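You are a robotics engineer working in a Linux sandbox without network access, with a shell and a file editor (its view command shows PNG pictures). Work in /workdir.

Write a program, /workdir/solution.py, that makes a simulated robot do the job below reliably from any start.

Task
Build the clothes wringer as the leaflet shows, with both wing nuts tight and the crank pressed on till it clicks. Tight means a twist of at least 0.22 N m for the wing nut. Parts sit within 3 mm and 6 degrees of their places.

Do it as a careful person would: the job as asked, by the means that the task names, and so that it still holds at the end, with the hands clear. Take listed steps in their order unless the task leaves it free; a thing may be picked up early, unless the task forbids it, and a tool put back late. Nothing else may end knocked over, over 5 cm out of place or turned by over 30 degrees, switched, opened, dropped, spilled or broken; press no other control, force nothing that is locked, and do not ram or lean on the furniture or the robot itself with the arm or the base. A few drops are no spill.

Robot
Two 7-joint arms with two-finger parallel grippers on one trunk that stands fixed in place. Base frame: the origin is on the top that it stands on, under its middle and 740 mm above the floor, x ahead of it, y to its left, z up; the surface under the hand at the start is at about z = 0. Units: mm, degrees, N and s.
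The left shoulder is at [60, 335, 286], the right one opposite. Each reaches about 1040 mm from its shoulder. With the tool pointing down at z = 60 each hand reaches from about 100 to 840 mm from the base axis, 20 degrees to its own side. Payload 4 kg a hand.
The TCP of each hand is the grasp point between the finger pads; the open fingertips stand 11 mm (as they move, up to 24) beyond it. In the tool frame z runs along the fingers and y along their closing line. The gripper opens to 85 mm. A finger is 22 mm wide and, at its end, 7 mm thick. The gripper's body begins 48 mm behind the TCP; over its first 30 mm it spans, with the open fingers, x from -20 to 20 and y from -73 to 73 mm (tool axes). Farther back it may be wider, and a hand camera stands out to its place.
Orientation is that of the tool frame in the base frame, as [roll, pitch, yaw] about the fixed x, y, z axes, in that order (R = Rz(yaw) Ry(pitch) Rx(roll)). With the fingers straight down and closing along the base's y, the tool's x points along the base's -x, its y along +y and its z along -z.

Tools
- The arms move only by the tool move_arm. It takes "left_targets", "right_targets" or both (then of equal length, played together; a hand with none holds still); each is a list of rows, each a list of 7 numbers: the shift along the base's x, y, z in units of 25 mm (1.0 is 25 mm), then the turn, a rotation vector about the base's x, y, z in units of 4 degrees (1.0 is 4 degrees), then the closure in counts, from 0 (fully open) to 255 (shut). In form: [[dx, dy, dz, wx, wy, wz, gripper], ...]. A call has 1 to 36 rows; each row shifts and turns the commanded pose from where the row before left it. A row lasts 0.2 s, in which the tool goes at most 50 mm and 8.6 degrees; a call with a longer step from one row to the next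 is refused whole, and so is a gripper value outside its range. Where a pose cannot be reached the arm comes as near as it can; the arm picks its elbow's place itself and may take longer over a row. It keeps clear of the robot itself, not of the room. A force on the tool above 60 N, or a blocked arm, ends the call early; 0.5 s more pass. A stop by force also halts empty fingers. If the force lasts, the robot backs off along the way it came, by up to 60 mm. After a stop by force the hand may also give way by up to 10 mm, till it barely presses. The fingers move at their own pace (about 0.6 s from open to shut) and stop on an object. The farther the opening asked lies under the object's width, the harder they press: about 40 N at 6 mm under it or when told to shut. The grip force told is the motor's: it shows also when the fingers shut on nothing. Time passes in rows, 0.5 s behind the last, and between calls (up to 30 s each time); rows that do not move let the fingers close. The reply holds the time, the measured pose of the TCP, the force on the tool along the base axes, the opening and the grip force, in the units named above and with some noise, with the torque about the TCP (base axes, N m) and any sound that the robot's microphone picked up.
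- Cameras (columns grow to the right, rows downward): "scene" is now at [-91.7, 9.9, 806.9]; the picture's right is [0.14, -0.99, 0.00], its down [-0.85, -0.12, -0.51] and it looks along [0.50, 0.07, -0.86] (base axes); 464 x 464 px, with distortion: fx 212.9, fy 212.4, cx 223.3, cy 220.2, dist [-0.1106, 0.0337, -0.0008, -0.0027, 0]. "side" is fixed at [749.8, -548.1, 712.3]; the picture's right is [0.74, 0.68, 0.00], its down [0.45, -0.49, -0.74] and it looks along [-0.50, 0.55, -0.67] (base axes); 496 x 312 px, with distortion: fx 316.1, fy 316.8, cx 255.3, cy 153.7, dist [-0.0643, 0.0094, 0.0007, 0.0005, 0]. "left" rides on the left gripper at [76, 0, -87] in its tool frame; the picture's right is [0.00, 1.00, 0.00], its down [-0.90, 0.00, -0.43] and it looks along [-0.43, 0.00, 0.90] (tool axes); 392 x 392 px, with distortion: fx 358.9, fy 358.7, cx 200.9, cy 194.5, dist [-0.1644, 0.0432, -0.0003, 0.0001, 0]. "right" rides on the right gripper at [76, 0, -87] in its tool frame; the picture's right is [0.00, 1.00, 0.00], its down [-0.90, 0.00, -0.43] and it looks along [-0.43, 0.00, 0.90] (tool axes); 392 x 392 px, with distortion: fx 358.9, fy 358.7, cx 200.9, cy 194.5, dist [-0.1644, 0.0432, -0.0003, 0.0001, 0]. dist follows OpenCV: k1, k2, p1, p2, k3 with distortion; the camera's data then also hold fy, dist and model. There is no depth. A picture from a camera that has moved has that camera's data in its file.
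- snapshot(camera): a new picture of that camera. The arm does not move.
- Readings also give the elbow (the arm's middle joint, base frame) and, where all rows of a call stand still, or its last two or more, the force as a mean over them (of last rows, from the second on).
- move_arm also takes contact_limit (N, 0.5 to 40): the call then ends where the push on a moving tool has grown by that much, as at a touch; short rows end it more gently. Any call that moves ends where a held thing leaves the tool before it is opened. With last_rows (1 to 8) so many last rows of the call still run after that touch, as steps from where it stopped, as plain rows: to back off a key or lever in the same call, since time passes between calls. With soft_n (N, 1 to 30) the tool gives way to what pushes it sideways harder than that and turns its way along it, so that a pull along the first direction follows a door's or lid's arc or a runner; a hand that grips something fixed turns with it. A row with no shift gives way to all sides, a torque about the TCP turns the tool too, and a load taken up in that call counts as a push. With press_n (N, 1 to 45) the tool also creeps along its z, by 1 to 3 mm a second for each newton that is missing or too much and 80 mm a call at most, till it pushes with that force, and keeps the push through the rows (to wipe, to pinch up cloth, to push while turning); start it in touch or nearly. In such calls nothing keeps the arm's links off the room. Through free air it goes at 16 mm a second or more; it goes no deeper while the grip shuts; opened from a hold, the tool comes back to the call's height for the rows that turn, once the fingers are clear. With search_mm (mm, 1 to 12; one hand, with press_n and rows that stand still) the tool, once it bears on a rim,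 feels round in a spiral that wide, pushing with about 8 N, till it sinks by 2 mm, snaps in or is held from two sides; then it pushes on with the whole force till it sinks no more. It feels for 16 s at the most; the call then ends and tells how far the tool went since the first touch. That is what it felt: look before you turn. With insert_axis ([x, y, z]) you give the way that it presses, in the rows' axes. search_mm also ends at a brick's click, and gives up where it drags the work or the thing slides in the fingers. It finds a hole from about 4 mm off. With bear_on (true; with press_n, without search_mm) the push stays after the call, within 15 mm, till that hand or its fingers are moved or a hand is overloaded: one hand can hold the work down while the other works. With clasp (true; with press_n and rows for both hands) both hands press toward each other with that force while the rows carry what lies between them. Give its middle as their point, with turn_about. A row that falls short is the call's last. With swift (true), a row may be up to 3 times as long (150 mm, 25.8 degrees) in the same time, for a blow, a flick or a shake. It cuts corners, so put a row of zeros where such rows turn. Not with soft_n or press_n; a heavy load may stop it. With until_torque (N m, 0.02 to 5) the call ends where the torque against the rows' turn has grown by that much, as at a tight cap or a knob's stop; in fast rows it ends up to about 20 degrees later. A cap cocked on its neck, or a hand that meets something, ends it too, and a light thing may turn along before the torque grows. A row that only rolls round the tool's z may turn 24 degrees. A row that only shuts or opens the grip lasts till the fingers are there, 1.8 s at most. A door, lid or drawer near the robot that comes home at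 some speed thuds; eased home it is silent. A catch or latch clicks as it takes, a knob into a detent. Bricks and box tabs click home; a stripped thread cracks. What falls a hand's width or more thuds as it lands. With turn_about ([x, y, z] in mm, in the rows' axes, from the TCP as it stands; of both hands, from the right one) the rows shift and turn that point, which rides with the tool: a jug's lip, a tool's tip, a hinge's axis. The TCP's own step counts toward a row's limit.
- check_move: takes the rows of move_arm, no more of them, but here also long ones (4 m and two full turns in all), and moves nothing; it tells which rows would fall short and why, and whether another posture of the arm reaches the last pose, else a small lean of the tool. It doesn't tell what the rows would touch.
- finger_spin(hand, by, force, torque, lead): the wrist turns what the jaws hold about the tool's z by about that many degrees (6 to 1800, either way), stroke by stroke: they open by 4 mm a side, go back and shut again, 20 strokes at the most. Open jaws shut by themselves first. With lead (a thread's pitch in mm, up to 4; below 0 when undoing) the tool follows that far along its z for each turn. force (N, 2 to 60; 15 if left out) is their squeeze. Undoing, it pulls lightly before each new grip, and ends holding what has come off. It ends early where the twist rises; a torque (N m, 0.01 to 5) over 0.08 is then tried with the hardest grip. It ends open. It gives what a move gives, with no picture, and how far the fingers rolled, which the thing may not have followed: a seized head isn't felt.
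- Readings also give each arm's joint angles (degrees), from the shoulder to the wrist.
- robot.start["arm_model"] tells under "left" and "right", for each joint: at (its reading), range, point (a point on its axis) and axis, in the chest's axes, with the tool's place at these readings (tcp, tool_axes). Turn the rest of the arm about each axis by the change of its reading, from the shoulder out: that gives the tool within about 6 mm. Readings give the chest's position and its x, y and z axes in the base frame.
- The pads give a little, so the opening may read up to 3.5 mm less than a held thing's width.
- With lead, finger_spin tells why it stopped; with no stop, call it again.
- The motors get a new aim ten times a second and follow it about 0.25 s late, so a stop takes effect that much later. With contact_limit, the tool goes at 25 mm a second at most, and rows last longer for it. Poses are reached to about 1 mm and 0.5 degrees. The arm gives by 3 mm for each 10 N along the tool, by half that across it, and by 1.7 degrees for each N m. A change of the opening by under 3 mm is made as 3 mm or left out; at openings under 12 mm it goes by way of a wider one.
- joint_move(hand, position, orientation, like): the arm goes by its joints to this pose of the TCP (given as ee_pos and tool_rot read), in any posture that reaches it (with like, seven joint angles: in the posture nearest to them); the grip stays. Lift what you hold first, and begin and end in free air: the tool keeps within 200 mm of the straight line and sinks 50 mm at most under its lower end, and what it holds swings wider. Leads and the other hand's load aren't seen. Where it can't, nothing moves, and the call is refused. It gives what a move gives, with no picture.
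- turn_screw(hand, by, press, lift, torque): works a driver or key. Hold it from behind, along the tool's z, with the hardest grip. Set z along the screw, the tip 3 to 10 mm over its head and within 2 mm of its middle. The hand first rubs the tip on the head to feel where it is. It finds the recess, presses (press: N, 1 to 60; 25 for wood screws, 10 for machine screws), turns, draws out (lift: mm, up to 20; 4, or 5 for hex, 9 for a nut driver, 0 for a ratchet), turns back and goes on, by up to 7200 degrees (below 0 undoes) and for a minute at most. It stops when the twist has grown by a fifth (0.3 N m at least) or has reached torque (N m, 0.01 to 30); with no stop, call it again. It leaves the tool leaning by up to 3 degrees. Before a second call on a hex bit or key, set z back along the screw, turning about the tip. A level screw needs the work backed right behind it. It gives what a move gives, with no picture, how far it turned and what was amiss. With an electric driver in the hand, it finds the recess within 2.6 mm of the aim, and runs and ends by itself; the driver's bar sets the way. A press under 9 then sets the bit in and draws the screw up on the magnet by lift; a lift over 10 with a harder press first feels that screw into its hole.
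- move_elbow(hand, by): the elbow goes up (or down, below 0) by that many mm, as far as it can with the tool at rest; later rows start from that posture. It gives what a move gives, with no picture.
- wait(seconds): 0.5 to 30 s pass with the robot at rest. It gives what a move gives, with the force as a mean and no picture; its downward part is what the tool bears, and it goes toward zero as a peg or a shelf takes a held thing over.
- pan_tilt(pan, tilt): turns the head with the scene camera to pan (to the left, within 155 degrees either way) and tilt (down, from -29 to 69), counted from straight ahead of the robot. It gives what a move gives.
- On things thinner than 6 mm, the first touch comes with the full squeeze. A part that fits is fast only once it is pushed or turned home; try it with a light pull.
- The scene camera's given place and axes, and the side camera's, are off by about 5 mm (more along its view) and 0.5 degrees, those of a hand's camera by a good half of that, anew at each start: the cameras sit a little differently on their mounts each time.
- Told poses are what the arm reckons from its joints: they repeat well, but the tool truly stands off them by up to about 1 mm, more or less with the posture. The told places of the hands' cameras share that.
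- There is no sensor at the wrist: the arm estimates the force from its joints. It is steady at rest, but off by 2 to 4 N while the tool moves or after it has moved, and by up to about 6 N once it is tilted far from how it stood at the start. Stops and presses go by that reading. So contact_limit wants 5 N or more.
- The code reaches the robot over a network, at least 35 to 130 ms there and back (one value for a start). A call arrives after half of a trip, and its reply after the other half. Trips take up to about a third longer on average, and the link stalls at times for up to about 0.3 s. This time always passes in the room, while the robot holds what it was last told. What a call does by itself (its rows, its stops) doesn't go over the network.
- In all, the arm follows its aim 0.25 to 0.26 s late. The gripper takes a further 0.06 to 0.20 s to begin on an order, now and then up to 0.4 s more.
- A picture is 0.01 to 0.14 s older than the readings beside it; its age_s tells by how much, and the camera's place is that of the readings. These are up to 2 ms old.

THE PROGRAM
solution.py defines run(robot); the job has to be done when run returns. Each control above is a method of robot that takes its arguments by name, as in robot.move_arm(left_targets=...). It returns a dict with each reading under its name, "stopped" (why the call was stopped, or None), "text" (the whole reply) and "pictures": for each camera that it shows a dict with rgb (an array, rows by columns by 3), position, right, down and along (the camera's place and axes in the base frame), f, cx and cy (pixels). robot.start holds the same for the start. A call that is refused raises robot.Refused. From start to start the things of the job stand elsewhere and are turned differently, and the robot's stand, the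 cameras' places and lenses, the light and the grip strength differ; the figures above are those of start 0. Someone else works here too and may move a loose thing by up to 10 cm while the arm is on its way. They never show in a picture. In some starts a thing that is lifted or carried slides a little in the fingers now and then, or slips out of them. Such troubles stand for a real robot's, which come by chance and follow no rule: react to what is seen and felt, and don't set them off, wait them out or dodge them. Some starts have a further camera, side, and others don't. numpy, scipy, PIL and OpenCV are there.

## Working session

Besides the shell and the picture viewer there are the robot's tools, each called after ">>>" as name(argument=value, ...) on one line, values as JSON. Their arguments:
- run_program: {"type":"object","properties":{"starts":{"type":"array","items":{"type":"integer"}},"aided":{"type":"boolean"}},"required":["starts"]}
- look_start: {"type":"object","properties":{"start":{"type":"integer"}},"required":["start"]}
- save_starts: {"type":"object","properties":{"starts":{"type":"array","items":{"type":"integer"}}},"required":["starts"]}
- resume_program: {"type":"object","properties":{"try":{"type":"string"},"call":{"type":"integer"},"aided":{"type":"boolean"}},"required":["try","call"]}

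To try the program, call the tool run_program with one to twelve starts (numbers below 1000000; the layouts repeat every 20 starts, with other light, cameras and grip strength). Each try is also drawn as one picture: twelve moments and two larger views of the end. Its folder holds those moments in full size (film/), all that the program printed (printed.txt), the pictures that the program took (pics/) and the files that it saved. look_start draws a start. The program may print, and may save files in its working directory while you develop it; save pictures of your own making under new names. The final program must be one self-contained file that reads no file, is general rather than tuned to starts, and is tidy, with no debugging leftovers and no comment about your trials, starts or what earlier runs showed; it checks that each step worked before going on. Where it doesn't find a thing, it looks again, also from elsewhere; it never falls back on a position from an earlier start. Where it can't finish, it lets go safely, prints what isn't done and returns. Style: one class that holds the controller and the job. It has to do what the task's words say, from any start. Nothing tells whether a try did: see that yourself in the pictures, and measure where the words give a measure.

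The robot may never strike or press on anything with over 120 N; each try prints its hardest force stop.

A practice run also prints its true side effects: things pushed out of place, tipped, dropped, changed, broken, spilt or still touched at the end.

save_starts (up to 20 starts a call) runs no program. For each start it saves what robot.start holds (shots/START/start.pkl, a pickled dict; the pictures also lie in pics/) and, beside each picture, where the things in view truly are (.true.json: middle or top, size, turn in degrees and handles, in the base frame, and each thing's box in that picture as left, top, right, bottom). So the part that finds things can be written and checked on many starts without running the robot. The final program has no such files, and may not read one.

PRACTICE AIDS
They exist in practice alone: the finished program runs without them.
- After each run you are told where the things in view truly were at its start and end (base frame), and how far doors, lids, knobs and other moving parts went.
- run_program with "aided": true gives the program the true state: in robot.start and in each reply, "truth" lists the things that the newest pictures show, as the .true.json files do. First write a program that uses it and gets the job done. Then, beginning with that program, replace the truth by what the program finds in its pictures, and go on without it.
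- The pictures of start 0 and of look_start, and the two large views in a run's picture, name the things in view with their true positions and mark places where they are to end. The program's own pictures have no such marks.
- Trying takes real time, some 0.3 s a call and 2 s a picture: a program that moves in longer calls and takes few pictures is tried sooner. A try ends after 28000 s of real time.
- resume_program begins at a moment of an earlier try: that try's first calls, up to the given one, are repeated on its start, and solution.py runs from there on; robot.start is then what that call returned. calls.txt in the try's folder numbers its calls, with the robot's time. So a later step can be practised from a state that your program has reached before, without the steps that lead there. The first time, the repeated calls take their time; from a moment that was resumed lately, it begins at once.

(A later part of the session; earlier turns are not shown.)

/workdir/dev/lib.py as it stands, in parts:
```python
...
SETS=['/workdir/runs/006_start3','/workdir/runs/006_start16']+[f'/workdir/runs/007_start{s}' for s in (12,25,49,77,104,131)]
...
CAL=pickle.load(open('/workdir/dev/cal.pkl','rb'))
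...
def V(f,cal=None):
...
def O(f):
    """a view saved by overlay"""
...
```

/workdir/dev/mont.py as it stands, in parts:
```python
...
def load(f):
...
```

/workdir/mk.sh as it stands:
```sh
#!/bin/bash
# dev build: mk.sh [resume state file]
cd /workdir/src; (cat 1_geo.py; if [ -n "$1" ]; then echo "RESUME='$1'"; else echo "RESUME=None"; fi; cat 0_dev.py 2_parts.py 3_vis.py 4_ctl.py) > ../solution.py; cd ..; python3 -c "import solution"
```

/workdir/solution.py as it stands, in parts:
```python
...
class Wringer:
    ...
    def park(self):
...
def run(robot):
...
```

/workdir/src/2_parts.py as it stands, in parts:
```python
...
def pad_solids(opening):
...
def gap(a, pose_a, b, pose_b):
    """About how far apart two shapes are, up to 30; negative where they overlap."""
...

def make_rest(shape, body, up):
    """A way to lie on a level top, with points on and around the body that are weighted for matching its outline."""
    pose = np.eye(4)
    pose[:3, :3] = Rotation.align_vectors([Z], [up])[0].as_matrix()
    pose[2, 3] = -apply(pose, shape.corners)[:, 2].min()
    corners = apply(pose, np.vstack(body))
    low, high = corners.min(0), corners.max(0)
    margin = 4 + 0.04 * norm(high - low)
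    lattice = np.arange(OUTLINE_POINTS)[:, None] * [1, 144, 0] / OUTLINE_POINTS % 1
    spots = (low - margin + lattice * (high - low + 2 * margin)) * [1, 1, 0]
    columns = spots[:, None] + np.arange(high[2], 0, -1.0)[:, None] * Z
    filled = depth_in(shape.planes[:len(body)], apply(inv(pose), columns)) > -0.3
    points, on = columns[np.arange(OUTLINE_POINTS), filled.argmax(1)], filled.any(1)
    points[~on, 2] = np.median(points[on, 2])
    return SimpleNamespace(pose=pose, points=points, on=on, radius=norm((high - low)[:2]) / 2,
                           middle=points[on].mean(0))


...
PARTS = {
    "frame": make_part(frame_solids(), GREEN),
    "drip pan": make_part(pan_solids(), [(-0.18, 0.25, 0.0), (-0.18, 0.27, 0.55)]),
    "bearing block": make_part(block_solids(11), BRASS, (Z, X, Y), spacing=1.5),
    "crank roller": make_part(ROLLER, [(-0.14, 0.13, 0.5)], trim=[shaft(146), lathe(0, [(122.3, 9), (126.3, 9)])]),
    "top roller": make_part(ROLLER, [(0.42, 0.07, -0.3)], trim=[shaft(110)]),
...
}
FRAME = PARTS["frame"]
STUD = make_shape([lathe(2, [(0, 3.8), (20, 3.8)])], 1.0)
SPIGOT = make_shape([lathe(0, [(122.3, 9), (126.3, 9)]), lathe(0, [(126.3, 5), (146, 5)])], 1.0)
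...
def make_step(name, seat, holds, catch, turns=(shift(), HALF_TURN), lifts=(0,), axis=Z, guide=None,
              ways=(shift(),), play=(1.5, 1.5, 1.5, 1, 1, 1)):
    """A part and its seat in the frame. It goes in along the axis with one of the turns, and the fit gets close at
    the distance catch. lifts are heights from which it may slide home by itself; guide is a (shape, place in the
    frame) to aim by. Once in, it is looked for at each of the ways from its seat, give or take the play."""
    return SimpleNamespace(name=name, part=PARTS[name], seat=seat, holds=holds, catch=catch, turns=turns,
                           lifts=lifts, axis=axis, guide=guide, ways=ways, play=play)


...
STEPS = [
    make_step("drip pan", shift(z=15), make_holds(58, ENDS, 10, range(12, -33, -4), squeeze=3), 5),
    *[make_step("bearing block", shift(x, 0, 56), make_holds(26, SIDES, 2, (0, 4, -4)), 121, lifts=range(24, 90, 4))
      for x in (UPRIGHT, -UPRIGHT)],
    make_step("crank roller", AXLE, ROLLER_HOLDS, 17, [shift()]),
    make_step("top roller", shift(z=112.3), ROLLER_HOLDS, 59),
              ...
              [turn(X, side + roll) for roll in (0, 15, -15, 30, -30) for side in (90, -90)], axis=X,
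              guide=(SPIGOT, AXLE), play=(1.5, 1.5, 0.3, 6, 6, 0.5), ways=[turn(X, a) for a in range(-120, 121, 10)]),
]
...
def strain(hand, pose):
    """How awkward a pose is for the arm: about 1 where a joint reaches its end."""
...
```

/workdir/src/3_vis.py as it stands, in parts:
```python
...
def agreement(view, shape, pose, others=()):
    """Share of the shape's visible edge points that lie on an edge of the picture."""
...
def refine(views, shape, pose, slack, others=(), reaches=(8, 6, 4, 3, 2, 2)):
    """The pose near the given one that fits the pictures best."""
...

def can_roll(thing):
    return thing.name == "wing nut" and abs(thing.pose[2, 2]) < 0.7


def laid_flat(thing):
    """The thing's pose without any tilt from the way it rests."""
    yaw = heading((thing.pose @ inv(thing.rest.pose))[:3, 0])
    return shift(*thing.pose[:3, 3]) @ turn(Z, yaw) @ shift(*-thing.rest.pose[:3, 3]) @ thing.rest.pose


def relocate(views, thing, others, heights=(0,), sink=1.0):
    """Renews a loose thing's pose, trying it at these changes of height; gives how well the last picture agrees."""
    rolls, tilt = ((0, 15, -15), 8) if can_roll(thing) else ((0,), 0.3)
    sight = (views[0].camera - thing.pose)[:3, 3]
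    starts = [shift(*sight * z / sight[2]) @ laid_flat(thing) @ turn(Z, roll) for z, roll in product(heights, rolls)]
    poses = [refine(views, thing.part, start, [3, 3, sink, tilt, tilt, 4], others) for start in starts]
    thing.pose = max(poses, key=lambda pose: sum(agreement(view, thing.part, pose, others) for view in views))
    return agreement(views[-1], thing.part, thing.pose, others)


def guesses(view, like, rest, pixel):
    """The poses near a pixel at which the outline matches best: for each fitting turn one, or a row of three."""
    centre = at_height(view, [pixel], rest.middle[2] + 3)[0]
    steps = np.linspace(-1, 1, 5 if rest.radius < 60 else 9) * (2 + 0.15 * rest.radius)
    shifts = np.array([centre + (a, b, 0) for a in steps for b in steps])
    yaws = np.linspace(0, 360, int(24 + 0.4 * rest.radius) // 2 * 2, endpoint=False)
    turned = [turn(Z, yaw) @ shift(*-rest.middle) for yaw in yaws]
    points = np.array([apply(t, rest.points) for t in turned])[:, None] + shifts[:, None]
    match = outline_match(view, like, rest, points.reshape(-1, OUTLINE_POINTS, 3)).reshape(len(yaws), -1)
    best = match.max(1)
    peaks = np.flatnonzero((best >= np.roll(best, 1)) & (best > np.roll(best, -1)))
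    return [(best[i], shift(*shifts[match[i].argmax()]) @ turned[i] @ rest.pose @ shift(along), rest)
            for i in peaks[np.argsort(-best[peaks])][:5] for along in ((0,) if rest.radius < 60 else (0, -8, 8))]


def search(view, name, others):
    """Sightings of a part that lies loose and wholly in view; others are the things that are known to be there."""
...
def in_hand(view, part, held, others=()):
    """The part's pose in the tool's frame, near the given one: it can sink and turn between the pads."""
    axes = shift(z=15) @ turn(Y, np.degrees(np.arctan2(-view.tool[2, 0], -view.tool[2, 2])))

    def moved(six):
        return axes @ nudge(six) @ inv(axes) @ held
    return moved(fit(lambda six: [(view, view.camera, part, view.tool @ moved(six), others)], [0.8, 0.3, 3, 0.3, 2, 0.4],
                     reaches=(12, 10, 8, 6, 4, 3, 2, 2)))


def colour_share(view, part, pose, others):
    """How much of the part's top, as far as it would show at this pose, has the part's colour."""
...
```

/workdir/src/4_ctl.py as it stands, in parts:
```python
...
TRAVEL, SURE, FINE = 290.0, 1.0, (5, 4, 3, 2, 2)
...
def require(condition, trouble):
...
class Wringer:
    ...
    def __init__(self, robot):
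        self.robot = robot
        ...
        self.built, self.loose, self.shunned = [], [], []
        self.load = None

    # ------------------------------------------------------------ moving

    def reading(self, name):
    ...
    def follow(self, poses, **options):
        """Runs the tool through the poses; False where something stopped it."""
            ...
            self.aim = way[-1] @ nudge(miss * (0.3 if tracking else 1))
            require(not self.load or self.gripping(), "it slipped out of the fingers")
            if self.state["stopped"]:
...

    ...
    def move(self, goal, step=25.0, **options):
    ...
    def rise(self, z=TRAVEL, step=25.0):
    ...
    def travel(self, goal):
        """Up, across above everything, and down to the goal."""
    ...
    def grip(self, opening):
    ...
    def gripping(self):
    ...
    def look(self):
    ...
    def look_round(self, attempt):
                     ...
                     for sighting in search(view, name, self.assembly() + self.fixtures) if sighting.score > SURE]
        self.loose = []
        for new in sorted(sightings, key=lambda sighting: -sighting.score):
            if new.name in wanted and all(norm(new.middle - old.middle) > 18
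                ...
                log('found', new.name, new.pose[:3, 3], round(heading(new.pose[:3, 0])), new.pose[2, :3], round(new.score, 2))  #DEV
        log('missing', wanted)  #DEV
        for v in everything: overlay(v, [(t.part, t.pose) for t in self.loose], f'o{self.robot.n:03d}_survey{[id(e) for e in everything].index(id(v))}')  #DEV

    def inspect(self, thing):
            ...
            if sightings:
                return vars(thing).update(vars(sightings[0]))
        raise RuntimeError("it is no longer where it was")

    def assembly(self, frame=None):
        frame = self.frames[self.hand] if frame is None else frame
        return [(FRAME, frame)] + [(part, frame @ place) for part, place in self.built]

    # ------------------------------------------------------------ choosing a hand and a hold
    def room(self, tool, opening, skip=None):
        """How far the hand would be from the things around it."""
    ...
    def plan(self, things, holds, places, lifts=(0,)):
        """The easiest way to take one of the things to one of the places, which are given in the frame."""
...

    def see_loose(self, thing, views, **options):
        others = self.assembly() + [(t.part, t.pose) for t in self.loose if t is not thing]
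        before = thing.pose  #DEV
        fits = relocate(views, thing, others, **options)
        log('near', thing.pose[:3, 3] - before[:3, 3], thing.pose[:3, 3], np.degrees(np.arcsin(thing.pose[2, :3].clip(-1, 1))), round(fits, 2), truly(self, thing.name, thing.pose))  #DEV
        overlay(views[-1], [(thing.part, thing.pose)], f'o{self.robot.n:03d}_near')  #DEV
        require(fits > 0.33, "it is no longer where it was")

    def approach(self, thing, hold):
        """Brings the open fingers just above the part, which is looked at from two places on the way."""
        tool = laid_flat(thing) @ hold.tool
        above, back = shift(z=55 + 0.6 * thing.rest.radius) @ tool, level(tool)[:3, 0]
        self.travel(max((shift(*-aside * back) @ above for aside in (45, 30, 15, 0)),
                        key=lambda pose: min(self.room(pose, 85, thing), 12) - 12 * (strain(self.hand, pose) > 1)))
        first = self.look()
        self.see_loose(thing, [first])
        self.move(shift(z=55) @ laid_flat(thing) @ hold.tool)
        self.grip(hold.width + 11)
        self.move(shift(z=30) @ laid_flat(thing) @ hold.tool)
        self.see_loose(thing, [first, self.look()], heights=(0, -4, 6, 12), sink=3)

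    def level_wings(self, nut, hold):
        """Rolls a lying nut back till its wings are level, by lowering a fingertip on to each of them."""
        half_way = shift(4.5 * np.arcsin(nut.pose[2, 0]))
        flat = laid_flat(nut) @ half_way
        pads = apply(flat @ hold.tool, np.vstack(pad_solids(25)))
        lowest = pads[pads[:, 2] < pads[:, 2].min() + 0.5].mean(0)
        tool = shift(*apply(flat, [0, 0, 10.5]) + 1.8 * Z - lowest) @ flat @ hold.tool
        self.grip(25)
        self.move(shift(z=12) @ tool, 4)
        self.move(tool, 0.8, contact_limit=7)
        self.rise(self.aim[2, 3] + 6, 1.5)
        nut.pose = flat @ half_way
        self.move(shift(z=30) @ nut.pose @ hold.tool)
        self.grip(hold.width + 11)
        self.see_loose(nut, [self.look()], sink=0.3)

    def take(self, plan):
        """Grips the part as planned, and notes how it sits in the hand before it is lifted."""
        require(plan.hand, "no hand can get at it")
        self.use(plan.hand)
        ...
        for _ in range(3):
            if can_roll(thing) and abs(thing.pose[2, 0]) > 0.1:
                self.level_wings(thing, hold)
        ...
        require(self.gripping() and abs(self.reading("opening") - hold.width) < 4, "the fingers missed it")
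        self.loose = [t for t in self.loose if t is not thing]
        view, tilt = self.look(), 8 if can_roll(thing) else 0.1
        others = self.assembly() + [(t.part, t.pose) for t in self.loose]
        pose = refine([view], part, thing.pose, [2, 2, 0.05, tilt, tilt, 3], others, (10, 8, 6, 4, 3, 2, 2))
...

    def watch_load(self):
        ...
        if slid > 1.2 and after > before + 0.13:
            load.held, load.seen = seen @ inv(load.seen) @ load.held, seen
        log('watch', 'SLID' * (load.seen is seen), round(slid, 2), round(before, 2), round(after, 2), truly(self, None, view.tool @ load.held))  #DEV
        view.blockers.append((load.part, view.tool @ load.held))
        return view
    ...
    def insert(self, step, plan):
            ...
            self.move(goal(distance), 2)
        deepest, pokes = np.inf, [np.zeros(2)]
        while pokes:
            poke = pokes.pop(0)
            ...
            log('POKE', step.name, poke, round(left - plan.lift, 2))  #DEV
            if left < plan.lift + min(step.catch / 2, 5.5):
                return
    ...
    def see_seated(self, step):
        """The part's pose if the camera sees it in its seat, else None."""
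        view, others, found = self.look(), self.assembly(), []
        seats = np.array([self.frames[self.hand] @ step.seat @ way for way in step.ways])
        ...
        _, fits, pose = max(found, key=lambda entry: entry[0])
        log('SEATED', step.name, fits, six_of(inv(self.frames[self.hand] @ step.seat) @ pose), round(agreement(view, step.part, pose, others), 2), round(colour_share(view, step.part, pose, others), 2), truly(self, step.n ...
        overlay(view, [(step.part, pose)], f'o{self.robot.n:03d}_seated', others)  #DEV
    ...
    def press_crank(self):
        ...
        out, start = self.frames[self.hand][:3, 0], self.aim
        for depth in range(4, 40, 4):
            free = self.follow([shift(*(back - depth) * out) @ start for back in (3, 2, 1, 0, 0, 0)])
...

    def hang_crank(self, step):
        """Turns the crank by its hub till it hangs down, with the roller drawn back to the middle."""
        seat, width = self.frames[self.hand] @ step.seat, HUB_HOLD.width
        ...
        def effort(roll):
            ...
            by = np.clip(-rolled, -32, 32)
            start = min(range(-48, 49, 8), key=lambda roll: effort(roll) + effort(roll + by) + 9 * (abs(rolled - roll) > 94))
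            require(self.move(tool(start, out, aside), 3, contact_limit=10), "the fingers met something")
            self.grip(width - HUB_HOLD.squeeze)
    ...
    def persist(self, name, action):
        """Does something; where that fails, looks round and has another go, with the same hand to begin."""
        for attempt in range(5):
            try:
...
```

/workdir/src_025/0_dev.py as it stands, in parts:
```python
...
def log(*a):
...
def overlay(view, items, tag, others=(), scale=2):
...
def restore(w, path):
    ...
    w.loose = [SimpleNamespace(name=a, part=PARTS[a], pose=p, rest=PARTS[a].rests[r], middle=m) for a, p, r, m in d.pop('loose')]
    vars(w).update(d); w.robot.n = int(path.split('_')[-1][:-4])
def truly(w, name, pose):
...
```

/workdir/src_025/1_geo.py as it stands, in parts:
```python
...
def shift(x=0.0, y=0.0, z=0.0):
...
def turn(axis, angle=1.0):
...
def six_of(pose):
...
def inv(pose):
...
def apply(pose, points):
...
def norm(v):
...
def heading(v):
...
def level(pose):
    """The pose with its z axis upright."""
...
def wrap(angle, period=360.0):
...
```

```bash
cd /workdir && cat > dev/ed.py <<'EOF'
P='/workdir/src/2_parts.py'; V='/workdir/src/3_vis.py'; C='/workdir/src/4_ctl.py'; G='/workdir/src/1_geo.py'
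def sub(f,a,b):
    s=open(f).read(); assert s.count(a)==1,(a,s.count(a)); open(f,'w').write(s.replace(a,b))
def between(f,a,b,new):
    s=open(f).read(); assert s.count(a)==1,(a,s.count(a)); i=s.index(a); j=s.index(b,i+1); open(f,'w').write(s[:i]+new+s[j:])
EOF
python3 - <<'EOF'
exec(open('/workdir/dev/lib.py').read())
C=PARTS['crank']
for D in SETS:
    for f in glob.glob(D+'/*crank*.pkl'):
        if 'roller' in f or 'tray' in f: continue
        h=f.split('/')[-1].split('_')[0]; v=V(f,CAL[D,h])
        s=search(v,'crank',[])
        if not s: print(f,'none'); continue
        p=refine([v],C,s[0].pose,[3,3,2,4,4,4]); print(f[-40:],round(agreement(v,C,s[0].pose),2),round(agreement(v,C,p),2),p[:3,3],p[2,:3]*100)
R='/workdir/runs/026_start9/'
for f in ['o717_inspect','o729_near','o732_held']:
    v=O(R+f+'.pkl'); p=refine([v],C,v.poses[0],[3,3,2,4,4,4]); print(f,round(agreement(v,C,p),2),p[:3,3],p[2,:3]*100)
for f in ['o771_seated','o776_seated','o781_seated','o786_seated','o791_seated','o830_seated','o835_seated','o840_seated','o845_seated','o883_seated','o888_seated','o926_seated','o931_seated']:
    v=O(R+f+'.pkl'); d=pickle.load(open(R+f+'.pkl','rb')); st=STEPS[-1]; seat=d['frame']@st.seat
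    others=[(FRAME,d['frame'])]+[(q.part,d['frame']@q.seat) for q in STEPS[:-1]]
    ps=[refine([v],C,seat@w,st.play,others,(8,6,5,4,3,2,2)) for w in st.ways]; ag=np.array([agreement(v,C,p,others) for p in ps]); o=np.argsort(-ag)[:3]
    print(f,[(six_of(inv(seat)@ps[i])[[0,3]].round(1),ag[i].round(2),round(float(colour_share(v,C,ps[i],others)),2)) for i in o])
EOF
```

```text
runs/006_start3/right_wringer-crank0.pkl 0.89 0.89 [166.45  24.04  16.1 ] [ 9.08 99.4   6.17]
uns/006_start16/right_wringer-crank0.pkl 0.78 0.79 [203.43 -73.24  15.98] [ 8.69 99.48  5.32]
uns/007_start12/right_wringer-crank0.pkl 0.86 0.86 [203.87  25.32  15.54] [ 9.09 99.37  6.55]
uns/007_start25/right_wringer-crank0.pkl 0.9 0.89 [169.38  64.9   15.83] [ 9.15 99.41  5.78]
uns/007_start49/right_wringer-crank0.pkl 0.87 0.86 [154.68 -74.67  15.9 ] [ 8.72 99.49  5.  ]
uns/007_start77/right_wringer-crank0.pkl 0.83 0.83 [204.5  -74.61  15.38] [ 8.63 99.45  6.01]
ns/007_start104/right_wringer-crank0.pkl 0.5 0.74 [175.18 -89.32  15.28] [ 8.15 99.5   5.71]
ns/007_start131/right_wringer-crank0.pkl 0.85 0.85 [153.25 -74.97  15.86] [ 8.65 99.46  5.73]
o717_inspect 0.86 [156.26 -74.73  15.36] [12.87 98.9   7.31]
o729_near 0.78 [155.64 -74.76  16.28] [10.01 98.89 11.  ]
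o732_held 0.82 [154.92 -75.44  16.29] [ 9.62 98.91 11.17]
o771_seated [(array([-0. , 81.4]), np.float64(0.69), 0.68), (array([ -0.2, 117.2]), np.float64(0.43), 0.35), (array([  -0.6, -109.3]), np.float64(0.4), 0.51)]
o776_seated [(array([ 2.3, 38.8]), np.float64(0.72), 0.62), (array([   0.6, -122.9]), np.float64(0.45), 0.55), (array([ 0.5, 35.1]), np.float64(0.43), 0.64)]
o781_seated [(array([0.4, 6.6]), np.float64(0.76), 0.63), (array([0.4, 6.7]), np.float64(0.75), 0.63), (array([  -0.4, -111.1]), np.float64(0.42), 0.63)]
o786_seated [(array([ 0.9, -6.2]), np.float64(0.77), 0.22), (array([ 0.9, -6.2]), np.float64(0.77), 0.22), (array([  0.5, 120.7]), np.float64(0.44), 0.32)]
o791_seated [(array([  1.5, -27.6]), np.float64(0.77), 0.31), (array([ -0.2, -90.7]), np.float64(0.43), 0.44), (array([ 0.2, 39.1]), np.float64(0.42), 0.68)]
o830_seated [(array([  0.5, -27.6]), np.float64(0.69), 0.59), (array([  1.1, -27.4]), np.float64(0.65), 0.58), (array([ 0.4, 49.7]), np.float64(0.4), 0.72)]
o835_seated [(array([ 1.8, -6. ]), np.float64(0.77), 0.27), (array([  0.6, -74.4]), np.float64(0.48), 0.53), (array([  0.1, -80.8]), np.float64(0.48), 0.59)]
o840_seated [(array([ 1.8, 16.1]), np.float64(0.67), 0.82), (array([   1. , -118.7]), np.float64(0.49), 0.76), (array([ 0.7, 18.5]), np.float64(0.44), 0.84)]
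o845_seated [(array([ 1., -6.]), np.float64(0.83), 0.27), (array([ 1. , -5.9]), np.float64(0.83), 0.27), (array([ 0.3, 99.5]), np.float64(0.45), 0.35)]
o883_seated [(array([ 0.4, -5.6]), np.float64(0.78), 0.44), (array([-0.2, -5.6]), np.float64(0.76), 0.42), (array([-1. , 10.8]), np.float64(0.44), 0.81)]
o888_seated [(array([ 1.4, -6.1]), np.float64(0.81), 0.25), (array([ 1.4, -6.1]), np.float64(0.8), 0.25), (array([ -1.3, -94.8]), np.float64(0.5), 0.52)]
o926_seated [(array([-0., -6.]), np.float64(0.8), 0.46), (array([ 0.6, -5.9]), np.float64(0.77), 0.46), (array([-0.8, 10.6]), np.float64(0.42), 0.82)]
o931_seated [(array([ 1.3, -6.5]), np.float64(0.74), 0.3), (array([ 0.3, -4.9]), np.float64(0.51), 0.4), (array([ 0.2, 39.1]), np.float64(0.45), 0.61)]
```

```bash
cd /workdir && grep -h SEATED runs/023_*/log.txt | sed 's/\[[^]]*\]//' | awk '{n=$2" "$3; k=($3=="True"||$3=="False")?$2:n; print}' | sed 's/TRUE.*//' | sort | awk '{printf "%s | ", $0} NR%4==0{print ""}' | sed 's/SEATED //g; s/\(\.[0-9][0-9]\)[0-9]*/\1/g'; grep -h -o "heard[^]]*" runs/02[3-6]*/log.txt | sort | uniq -c
```

```text
bearing block False  0.25 0.01  | bearing block False  0.4 0.01  | bearing block False  0.45 0.0  | bearing block False  0.46 0.0  | 
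bearing block False  0.47 0.01  | bearing block False  0.53 0.0  | bearing block False  0.53 0.01  | bearing block False  0.56 0.0  | 
bearing block False  0.71 0.02  | bearing block True  0.53 0.37  | bearing block True  0.82 0.34  | bearing block True  0.87 0.33  | 
bearing block True  0.88 0.34  | bearing block True  0.89 0.45  | bearing block True  0.91 0.4  | bearing block True  0.92 0.35  | 
bearing block True  0.94 0.72  | crank roller True  0.79 0.81  | crank roller True  0.79 0.88  | crank roller True  0.81 0.91  | 
crank roller True  0.81 0.94  | drip pan False  0.23 0.08  | drip pan False  0.24 0.0  | drip pan False  0.25 0.0  | 
drip pan False  0.26 0.06  | drip pan True  0.82 0.96  | drip pan True  0.85 0.94  | drip pan True  0.89 0.95  | 
drip pan True  0.92 0.95  | leaf spring False  0.46 0.0  | leaf spring False  0.51 0.0  | leaf spring True  0.91 0.88  | 
leaf spring True  0.93 0.87  | leaf spring True  0.95 0.9  | leaf spring True  0.98 0.87  | pressure block False  0.42 0.09 | 
pressure block False  0.44 0.09  | pressure block False  0.45 0.09  | pressure block False  0.56 0.08 | pressure block True  0.73 0.64  | 
pressure block True  0.74 0.65  | pressure block True  0.78 0.6  | pressure block True  0.79 0.67  | pressure block True  0.81 0.58  | 
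pressure block True  0.86 0.52 | pressure block True  0.87 0.6  | pressure block True  0.88 0.61  | top bar True  0.84 0.64  | 
top bar True  0.91 0.7  | top bar True  0.92 0.74  | top bar True  0.96 0.85  | top roller True  0.86 0.87  | 
top roller True  0.87 0.87  | top roller True  0.91 0.87  | top roller True  0.93 0.89  | wing nut False  0.18 0.05  | 
wing nut False  0.27 0.04  | wing nut False  0.91 0.73  | wing nut False  0.91 0.76  | wing nut False  0.92 0.76  | 
wing nut False  0.94 0.76  | wing nut False  0.95 0.74  | wing nut True  0.7 0.79  | wing nut True  0.73 0.7  | 
wing nut True  0.75 0.61  | wing nut True  0.78 0.65  | wing nut True  0.82 0.67  | wing nut True  0.83 0.86  | 
wing nut True  0.85 0.63  | wing nut True  0.86 0.61  | wing nut True  0.86 0.64  | wing nut True  0.86 0.66  | 
wing nut True  0.87 0.64  | wing nut True  0.87 0.66  | wing nut True  0.89 0.74  | wing nut True  0.89 0.81  | 
wing nut True  0.9 0.63  | wing nut True  0.91 0.77  | wing nut True  0.91 0.78  | wing nut True  0.92 0.81  | 
wing nut True  0.94 0.76  |       1 heard: snap'
      3 heard: thud'
```

```bash
cd /workdir && python3 - <<'EOF'
exec(open('dev/ed.py').read())
# rests know how far they can tilt
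sub(P,'''def make_rest(shape, body, up):
    """A way to lie on a level top, with points on and around the body that are weighted for matching its outline."""''',
'''def make_rest(shape, body, up):
    """A way to lie on a level top, with points on and around the body for matching its outline."""''')
sub(P,'FRAME = PARTS["frame"]\n','FRAME, NUT, CRANK = PARTS["frame"], PARTS["wing nut"], PARTS["crank"]\n')
sub(P,'''              ways=(shift(),), play=(1.5, 1.5, 1.5, 1, 1, 1)):''','''              ways=(shift(),), play=(1.5, 1.5, 1.5, 1, 1, 1), proof=(0.4, 0.17)):''')
sub(P,'''give or take the play."""''','''give or take the play;
    proof is the least share of its edges and of its colour that has to show."""''')
sub(P,'ways=ways, play=play)','ways=ways, play=play, proof=proof)')
sub(P,'''ways=[turn(X, a) for a in range(-120, 121, 10)]),''','''proof=(0.56, 0.05),
              ways=[turn(X, a) for a in range(-128, 129, 8)]),''')
between(V,'def can_roll(thing):','def laid_flat','''def can_roll(thing):
    return thing.part is NUT and abs(thing.pose[2, 2]) < 0.7


def tilt_slack(thing):
    return 8 if can_roll(thing) else 3 if thing.part is CRANK else 0.2


''')
between(V,'def relocate(','def guesses','''def relocate(views, thing, others, moves=((0, 0, 0),), sink=1.0):
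    """Renews a loose thing's pose, trying it at each of the moves; gives how well the last picture agrees."""
    rolls, tilt = (0, 15, -15) if can_roll(thing) else (0,), tilt_slack(thing)
    starts = [shift(*move) @ laid_flat(thing) @ turn(Z, roll) for move, roll in product(moves, rolls)] + [thing.pose]
    poses = [refine(views, thing.part, start, [3, 3, sink, tilt, tilt, 4], others) for start in starts]
    thing.pose = max(poses, key=lambda pose: sum(agreement(view, thing.part, pose, others) for view in views))
    return agreement(views[-1], thing.part, thing.pose, others)


''')
sub(V,'''    """The part's pose in the tool's frame, near the given one: it can sink and turn between the pads."""
''','''    """The part's pose in the tool's frame, near the given one: it can sink and tip between the pads, and the
    crank's hub can also roll there."""
    if part is CRANK:
        poses = [refine([view], part, view.tool @ held @ turn(X, roll), [1.5, 1.5, 1.5, 6, 6, 6], others)
                 for roll in (0, 11, -11, 22, -22)]
        return inv(view.tool) @ max(poses, key=lambda pose: agreement(view, part, pose, others))
''')
sub(C,'''        self.load = None

    # ------------------------------------------------------------ moving''','''        self.load = None
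        self.clicked = False

    # ------------------------------------------------------------ moving''')
sub(C,'''            require(not self.load or self.gripping(), "it slipped''','''            self.clicked |= any(sound in self.state["text"].partition("heard")[2] for sound in ("snap", "click"))
            require(not self.load or self.gripping(), "it slipped''')
between(C,'        self.loose = []\n        for new in sorted(','        log(\'missing\'','''        earlier, self.loose = self.loose, []
        for new in sorted(sightings, key=lambda sighting: -sighting.score) + earlier:
            if new.name in wanted and all(norm(new.middle - old.middle) > 18
                                          and gap(new.part, new.pose, old.part, old.pose) > -4 for old in self.loose):
                wanted.remove(new.name)
                self.loose.append(new)
                log('found' if not any(new is e for e in earlier) else 'kept', new.name, new.pose[:3, 3], round(heading(new.pose[:3, 0])), new.pose[2, :3], round(getattr(new, 'score', 0), 2))  #DEV
''')
sub(C,'''                return vars(thing).update(vars(sightings[0]))
        raise RuntimeError("it is no longer where it was")
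''','''                return vars(thing).update(vars(sightings[0]))
        self.forget(thing)
        raise RuntimeError("it is no longer where it was")

    def forget(self, thing):
        self.loose = [other for other in self.loose if other is not thing]
''')
between(C,'    def see_loose(','    def take(self','''    def see_loose(self, thing, views, **options):
        """Renews the pose of a loose part that the fingers are about to take."""
        others = self.assembly() + [(t.part, t.pose) for t in self.loose if t is not thing]
        before = thing.pose  #DEV
        fits = relocate(views, thing, others, **options)
        log('near', thing.pose[:3, 3] - before[:3, 3], thing.pose[:3, 3], np.degrees(np.arcsin(thing.pose[2, :3].clip(-1, 1))), round(fits, 2), truly(self, thing.name, thing.pose))  #DEV
        overlay(views[-1], [(thing.part, thing.pose)], f'o{self.robot.n:03d}_near')  #DEV
        if fits < 0.33:
            self.forget(thing)
            raise RuntimeError("it is no longer where it was")

    def approach(self, thing, hold):
        """Brings the open fingers just above the part, which is looked at from two places on the way."""
        def merit(pose):
            sight = apply(inv(pose @ self.mount[self.hand]), thing.middle)
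            return (min(self.room(pose, 85, thing), 12) - 12 * (strain(self.hand, pose) > 1)
                    - 8 * (max(abs(sight[:2])) > 0.4 * sight[2]))

        tool = laid_flat(thing) @ hold.tool
        above, axes = shift(z=55 + 0.6 * thing.rest.radius) @ tool, level(tool)[:3, :2]
        asides = [(-45, 0), (-30, 0), (-15, 0), (0, 0), (30, 35), (30, -35), (30, 0), (55, 0)]
        self.travel(max((shift(*axes @ aside) @ above for aside in asides), key=merit))
        first = self.look()
        self.see_loose(thing, [first])
        self.move(shift(z=55) @ laid_flat(thing) @ hold.tool)
        self.grip(hold.width + 11)
        self.move(shift(z=30) @ laid_flat(thing) @ hold.tool)
        sight = (first.camera - thing.pose)[:3, 3]
        self.see_loose(thing, [first, self.look()], moves=[sight * z / sight[2] for z in (0, -4, 6, 12)], sink=3)

    def level_wings(self, nut, hold):
        """Rolls a lying nut back till its wings are level, by lowering a fingertip on to each of them."""
        half_way = shift(4.5 * np.arcsin(nut.pose[2, 0]))
        flat = laid_flat(nut) @ half_way
        pads = apply(flat @ hold.tool, np.vstack(pad_solids(24)))
        lowest = pads[pads[:, 2] < pads[:, 2].min() + 0.5].mean(0)
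        tool = shift(*apply(flat, [0, 0, 13.5]) + 2 * Z - lowest) @ flat @ hold.tool
        self.grip(24)
        self.move(shift(z=12) @ tool, 4)
        self.move(tool, 0.8, contact_limit=7)
        self.rise(self.aim[2, 3] + 6, 1.5)
        nut.pose = flat @ half_way
        self.move(shift(z=30) @ nut.pose @ hold.tool)
        self.grip(hold.width + 11)
        self.see_loose(nut, [self.look()], moves=np.outer([0, 5, -5], flat[:3, 0]), sink=0.3)

''')
sub(C,'abs(thing.pose[2, 0]) > 0.1:','abs(thing.pose[2, 0]) > 0.14:')
sub(C,'''        self.loose = [t for t in self.loose if t is not thing]
        view, tilt = self.look(), 8 if can_roll(thing) else 0.1
''','''        self.forget(thing)
        view, tilt = self.look(), tilt_slack(thing)
''')
sub(C,'''            load.held, load.seen = seen @ inv(load.seen) @ load.held, seen
''','''            held = seen @ inv(load.seen) @ load.held
            harmless = six_of(inv(load.held) @ held)[3] if load.part is CRANK else 0
            load.held, load.seen = held @ turn(X, -harmless), seen
''')
sub(C,'view.blockers.append((load.part, view.tool @ load.held))','view.blockers.append((load.part, view.tool @ load.seen))')
sub(C,'''        deepest, pokes = np.inf, [np.zeros(2)]
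''','''        deepest, pokes, self.clicked = np.inf, [np.zeros(2)], False
''')
sub(C,'''            if left < plan.lift + min(step.catch / 2, 5.5):''','''            if left < plan.lift + min(step.catch / 2, 5.5) or self.clicked and step.part is CRANK:''')
between(C,'        view, others, found = self.look(), self.assembly(), []','        log(\'SEATED\'','''        view, others = self.look(), self.assembly()
        seats = np.array([self.frames[self.hand] @ step.seat @ way for way in step.ways])
        pose = max((refine([view], step.part, seat, step.play, others, (8, 6, *FINE)) for seat in seats),
                   key=lambda pose: agreement(view, step.part, pose, others))
        shown = np.array([share(view, step.part, pose, others) for share in (agreement, colour_share)])
        fits = all(shown > step.proof) and norm((pose - seats)[:, :3, 3]).min() < 5
''')
between(C,'        for depth in range(4, 40, 4):','    def hang_crank','''        depth, free = 0, True
        while free and depth < 36 and not self.clicked:
            self.aim, depth = shift(*-depth * out) @ start, depth + 4
            free = self.follow([shift(*(back - depth) * out) @ start for back in (3, 2, 1, 0, 0, 0)])
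        self.move(self.tool() if self.clicked else shift(*30 * out) @ start, 3)
        require(self.clicked, "it does not click")

''')
sub(C,'''        """Turns the crank by its hub till it hangs down, with the roller drawn back to the middle."""''',
'''        """Turns the crank till it hangs down, with the roller drawn back to the middle. Its hub has eight flats
        to the touch, so the pads are set on a pair of them where they can."""''')
sub(C,'''            start = min(range(-48, 49, 8), key=lambda roll: effort(roll) + effort(roll + by) + 9 * (abs(rolled - roll) > 94))
''','''            start = rolled + min(np.arange(-90, 91, 7.5), key=lambda off: effort(rolled + off) + effort(rolled + off + by)
                                 + (wrap(off - 22.5, 45) / 12) ** 2)
''')
sub(C,'for attempt in range(5):','for attempt in range(6):')
EOF
sed -i 's/^    vars(w).update(d);/    w.clicked = False; vars(w).update(d);/' src/0_dev.py; ./mk.sh; grep -n "self.aim, depth" -B6 -A6 src/4_ctl.py; ls runs/026_start9/state*
```

```text
522-
523-    def press_crank(self):
524-        """Pushes the held crank along the roller, ever harder, till it clicks; takes it off again if it does not."""
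525-        out, start = self.frames[self.hand][:3, 0], self.aim
526-        depth, free = 0, True
527-        while free and depth < 36 and not self.clicked:
528:            self.aim, depth = shift(*-depth * out) @ start, depth + 4
529-            free = self.follow([shift(*(back - depth) * out) @ start for back in (3, 2, 1, 0, 0, 0)])
530-        self.move(self.tool() if self.clicked else shift(*30 * out) @ start, 3)
531-        require(self.clicked, "it does not click")
532-
533-    def hang_crank(self, step):
534-        """Turns the crank till it hangs down, with the roller drawn back to the middle. Its hub has eight flats
runs/026_start9/state_427.pkl
runs/026_start9/state_500.pkl
runs/026_start9/state_638.pkl
runs/026_start9/state_712.pkl
```

```bash
cd /workdir && grep -E "^#7(64|65|66|67|68|69|70) " runs/026_start9/log.txt | cut -c1-330; grep -E "^#4(3[0-9]) " runs/021_start3/log.txt | cut -c1-250
```

```text
#764 t1476/879 17 l {'contact_limit': 9} [300.8 77.5 88.8] [-163.4 27.9 109. ] F [-1.3 3. -0.7] T [-0.11 0.01 -0.32] o 22.1 30.8 j [20 135 -74 44 -53] stopped in row 15 (left hand): the force on the tool changed by as much as was asked; the commanded pose now l
#765 t1478/885 6 l [300.8 76.3 88.6] [-163.3 27.9 109.1] F [-1.3 10.36 -0.91] T [-0.24 0.12 -0.41] o 22.1 30.8 j [20 135 -74 44 -53]
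#766 t1480/892 6 l [301.1 74.7 88.8] [-163.2 27.7 109.2] F [-3.36 12.87 -0.19] T [-0.04 0.17 -0.41] o 22.3 30.9 j [20 135 -74 44 -54]
#767 t1481/898 6 l [301.6 72.6 88.5] [-163.3 27.5 109.5] F [-3.14 18.26 1.43] T [-0.05 0.24 -0.33] o 22.3 31.1 j [19 134 -74 43 -55]
#768 t1483/903 6 l [302.4 67.2 88.8] [-163.2 27.5 109.4] F [-3.38 16.77 1.4 ] T [-0.19 0.37 -0.29] o 22.1 30.3 j [19 134 -74 43 -56] ['heard: snap']
#769 t1484/907 2 l [302.4 67.2 88.7] [-163.2 27.5 109.4] F [-3.31 16.79 1.21] T [-0.16 0.37 -0.32] o 22.1 30.5 j [19 134 -74 43 -56]
#770 t1486/912 3 l [302.4 67.3 88.7] [-163.2 27.4 109.4] F [0.58 2.32 -0.07] T [-0.46 0.18 -0.03] o 36.3 0.0 j [19 134 -74 43 -56]
#430 t767/58 3 l [326.2 -87.8 88.8] [178.7 20.7 -98.2] F [-1.79 -25.64 -1.66] T [-0.06 -0.25 -0.03] o 23.7 38.6 j [-12 73 19 76 24]
#431 t768/62 3 l [326.2 -87.7 88.9] [178.7 20.7 -98.3] F [-3.34 -26.35 -1.26] T [0. -0.23 -0.01] o 23.7 39.1 j [-12 73 19 76 24]
#432 snap left
#433 t771/71 11 l [326.3 -88.2 88.8] [178.3 22.4 -97.9] F [-1.8 -2.4 2.5] T [-0.18 -0.26 -0.12] o 23.7 38.8 j [-11 70 19 79 23]
#434 t773/74 3 l [326.4 -88.2 88.8] [178.2 22.4 -98. ] F [-2.56 0.71 0.34] T [0.01 -0.29 -0.04] o 39.7 0.1 j [-11 70 19 79 23]
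#435 t776/78 11 l [325.9 -86.5 137.3] [178.1 22.9 -97.5] F [-1.4 0.5 0. ] T [-0.09 -0.14 0.03] o 39.7 0.1 j [-12 68 18 85 24]
#436 snap left
#437 t778/79 3 l [325.9 -86.4 136.9] [178.1 22.9 -97.5] F [-1.54 0.56 -0.02] T [-0.09 -0.14 0.04] o 85.1 0.0 j [-12 68 18 85 24]
#438 snap left
```

```bash
cd /workdir && python3 - <<'EOF'
exec(open('dev/ed.py').read())
between(C,'        depth, free = 0, True','        self.move(self.tool() if self.clicked','''        for depth in range(4, 40, 4):
            if self.clicked or not self.follow([shift(*(back - depth) * out) @ start for back in (3, 2, 1, 0, 0, 0)]):
                break
            self.aim = shift(*-depth * out) @ start
''')
EOF
./mk.sh; python3 - <<'EOF'
exec(open('/workdir/dev/lib.py').read())
R='/workdir/runs/026_start9/'
v=O(R+'o732_held.pkl'); d=pickle.load(open(R+'o732_held.pkl','rb'))
p=refine([v],CRANK,v.poses[0],[2,2,.05,3,3,3],(),(10,8,6,4,3,2,2)); held=inv(v.tool)@p; seen=in_hand(v,CRANK,held); print(six_of(inv(held)@seen))
for f in ['o738_aim','o742_aim','o746_aim','o750_aim','o754_aim','o758_aim','o762_aim']:
    v=O(R+f+'.pkl'); d=pickle.load(open(R+f+'.pkl','rb')); others=[(FRAME,d['frame'])]+[(q.part,d['frame']@q.seat) for q in STEPS[:-1]]
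    new=in_hand(v,CRANK,seen,others); slid=norm(apply(new,CRANK.corners)-apply(seen,CRANK.corners)).mean()
    b,a=(agreement(v,CRANK,v.tool@h,others) for h in (seen,new))
    if slid>1.2 and a>b+.13: held,seen=new@inv(seen)@held,new
    q=inv(d['frame']@STEPS[-1].seat)@v.tool@held
    print(f,round(slid,2),round(b,2),round(a,2),q[:3,3],np.degrees(q[1:3,0]),six_of(q)[3].round(1))
EOF
timeout 1500 python3 dev/t_find.py 2>&1 | tail -30
```

```text
[-0.11 -0.08 -0.03 -0.07  0.02  0.07]
o738_aim 0.31 0.74 0.81 [ 29.45 -70.58 199.58] [1.81 1.1 ] 101.9
o742_aim 0.29 0.77 0.78 [29.64 -1.14 -1.14] [1.84 1.12] 101.8
o746_aim 4.87 0.36 0.65 [20.48 -0.22 -0.09] [ 2.01 -4.22] 97.7
o750_aim 2.49 0.47 0.69 [20.66 -0.15 -0.31] [ 3.67 -6.42] 95.7
o754_aim 0.57 0.49 0.72 [20.99  0.28  0.22] [ 3.66 -6.06] 96.0
o758_aim 7.31 0.18 0.65 [20.06 -1.36  1.19] [ 3.63 -5.85] 82.9
o762_aim 0.78 0.6 0.66 [19.05 -1.    4.78] [ 3.52 -6.69] 82.9
('crank', 'wrong') 26 [0.52 0.64 0.79]
('crank roller', 'best') 8 [1.33 1.34 1.43]
('crank roller', 'false') 68 [0.42 0.62 0.74]
('crank roller', 'good') 24 [1.3  1.34 1.43]
('crank roller', 'wrong') 24 [0.98 1.19 1.27]
('drip pan', 'best') 8 [1.16 1.19 1.3 ]
('drip pan', 'false') 115 [0.25 0.56 0.86]
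('drip pan', 'good') 34 [1.12 1.2  1.3 ]
('drip pan', 'wrong') 26 [0.91 1.08 1.21]
('frame', 'best') 8 [1.28 1.35 1.42]
('frame', 'good') 34 [1.15 1.34 1.42]
('frame', 'wrong') 20 [0.49 0.98 1.13]
('leaf spring', 'best') 8 [1.46 1.48 1.51]
('leaf spring', 'false') 32 [0.39 0.43 0.46]
('leaf spring', 'good') 50 [1.43 1.47 1.51]
('leaf spring', 'wrong') 10 [1.2  1.24 1.26]
('pressure block', 'best') 16 [1.19 1.34 1.39]
('pressure block', 'false') 758 [0.16 0.33 0.75]
('pressure block', 'good') 60 [1.1  1.31 1.39]
('pressure block', 'wrong') 309 [0.6  0.9  1.19]
('top bar', 'best') 8 [1.09 1.37 1.39]
('top bar', 'good') 34 [0.93 1.36 1.39]
('top bar', 'wrong') 14 [0.84 1.11 1.24]
('top roller', 'best') 8 [1.32 1.38 1.47]
('top roller', 'good') 50 [0.99 1.38 1.47]
('top roller', 'wrong') 28 [0.77 0.89 1.06]
('wing nut', 'best') 16 [1.12 1.31 1.4 ]
('wing nut', 'false') 582 [0.2  0.58 1.04]
('wing nut', 'good') 45 [0.46 1.28 1.4 ]
('wing nut', 'wrong') 113 [0.54 0.89 1.1 ]
```

```bash
cd /workdir && python3 - <<'EOF'
exec(open('dev/ed.py').read())
between(C,'''            print("The wringer is built.")''','\n\ndef run(','''            print("The wringer is built.")
        except RuntimeError:
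            print("Not done:", ", ".join(step.name for step in self.todo))
            for way_out in (self.recover, self.let_go):
                with suppress(RuntimeError, self.robot.Refused):
                    way_out()
        with suppress(RuntimeError, self.robot.Refused):
            self.park()
''')
EOF
./mk.sh; tail -25 solution.py; df -h /workdir | tail -1; du -sh runs; cp -r src src_027
```

```text
        if step.name == "crank":
            self.persist(step.name, lambda again: self.hang_crank(step))
        self.built.append((step.part, step.seat))

    def build(self):
        try:
            if not self.frames:  #DEV0
                self.persist("looking round", self.prepare)
            while self.todo:
                keep(self, self.todo[0].name)  #DEV
                self.do_step(self.todo[0])
                self.todo.pop(0)
            print("The wringer is built.")
        except RuntimeError:
            print("Not done:", ", ".join(step.name for step in self.todo))
            for way_out in (self.recover, self.let_go):
                with suppress(RuntimeError, self.robot.Refused):
                    way_out()
        with suppress(RuntimeError, self.robot.Refused):
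            self.park()


def run(robot):
    return dev_run(robot)  #DEV
    Wringer(robot).build()
/dev/vda        252G  2.3G   79G   3% /
861M	runs
```

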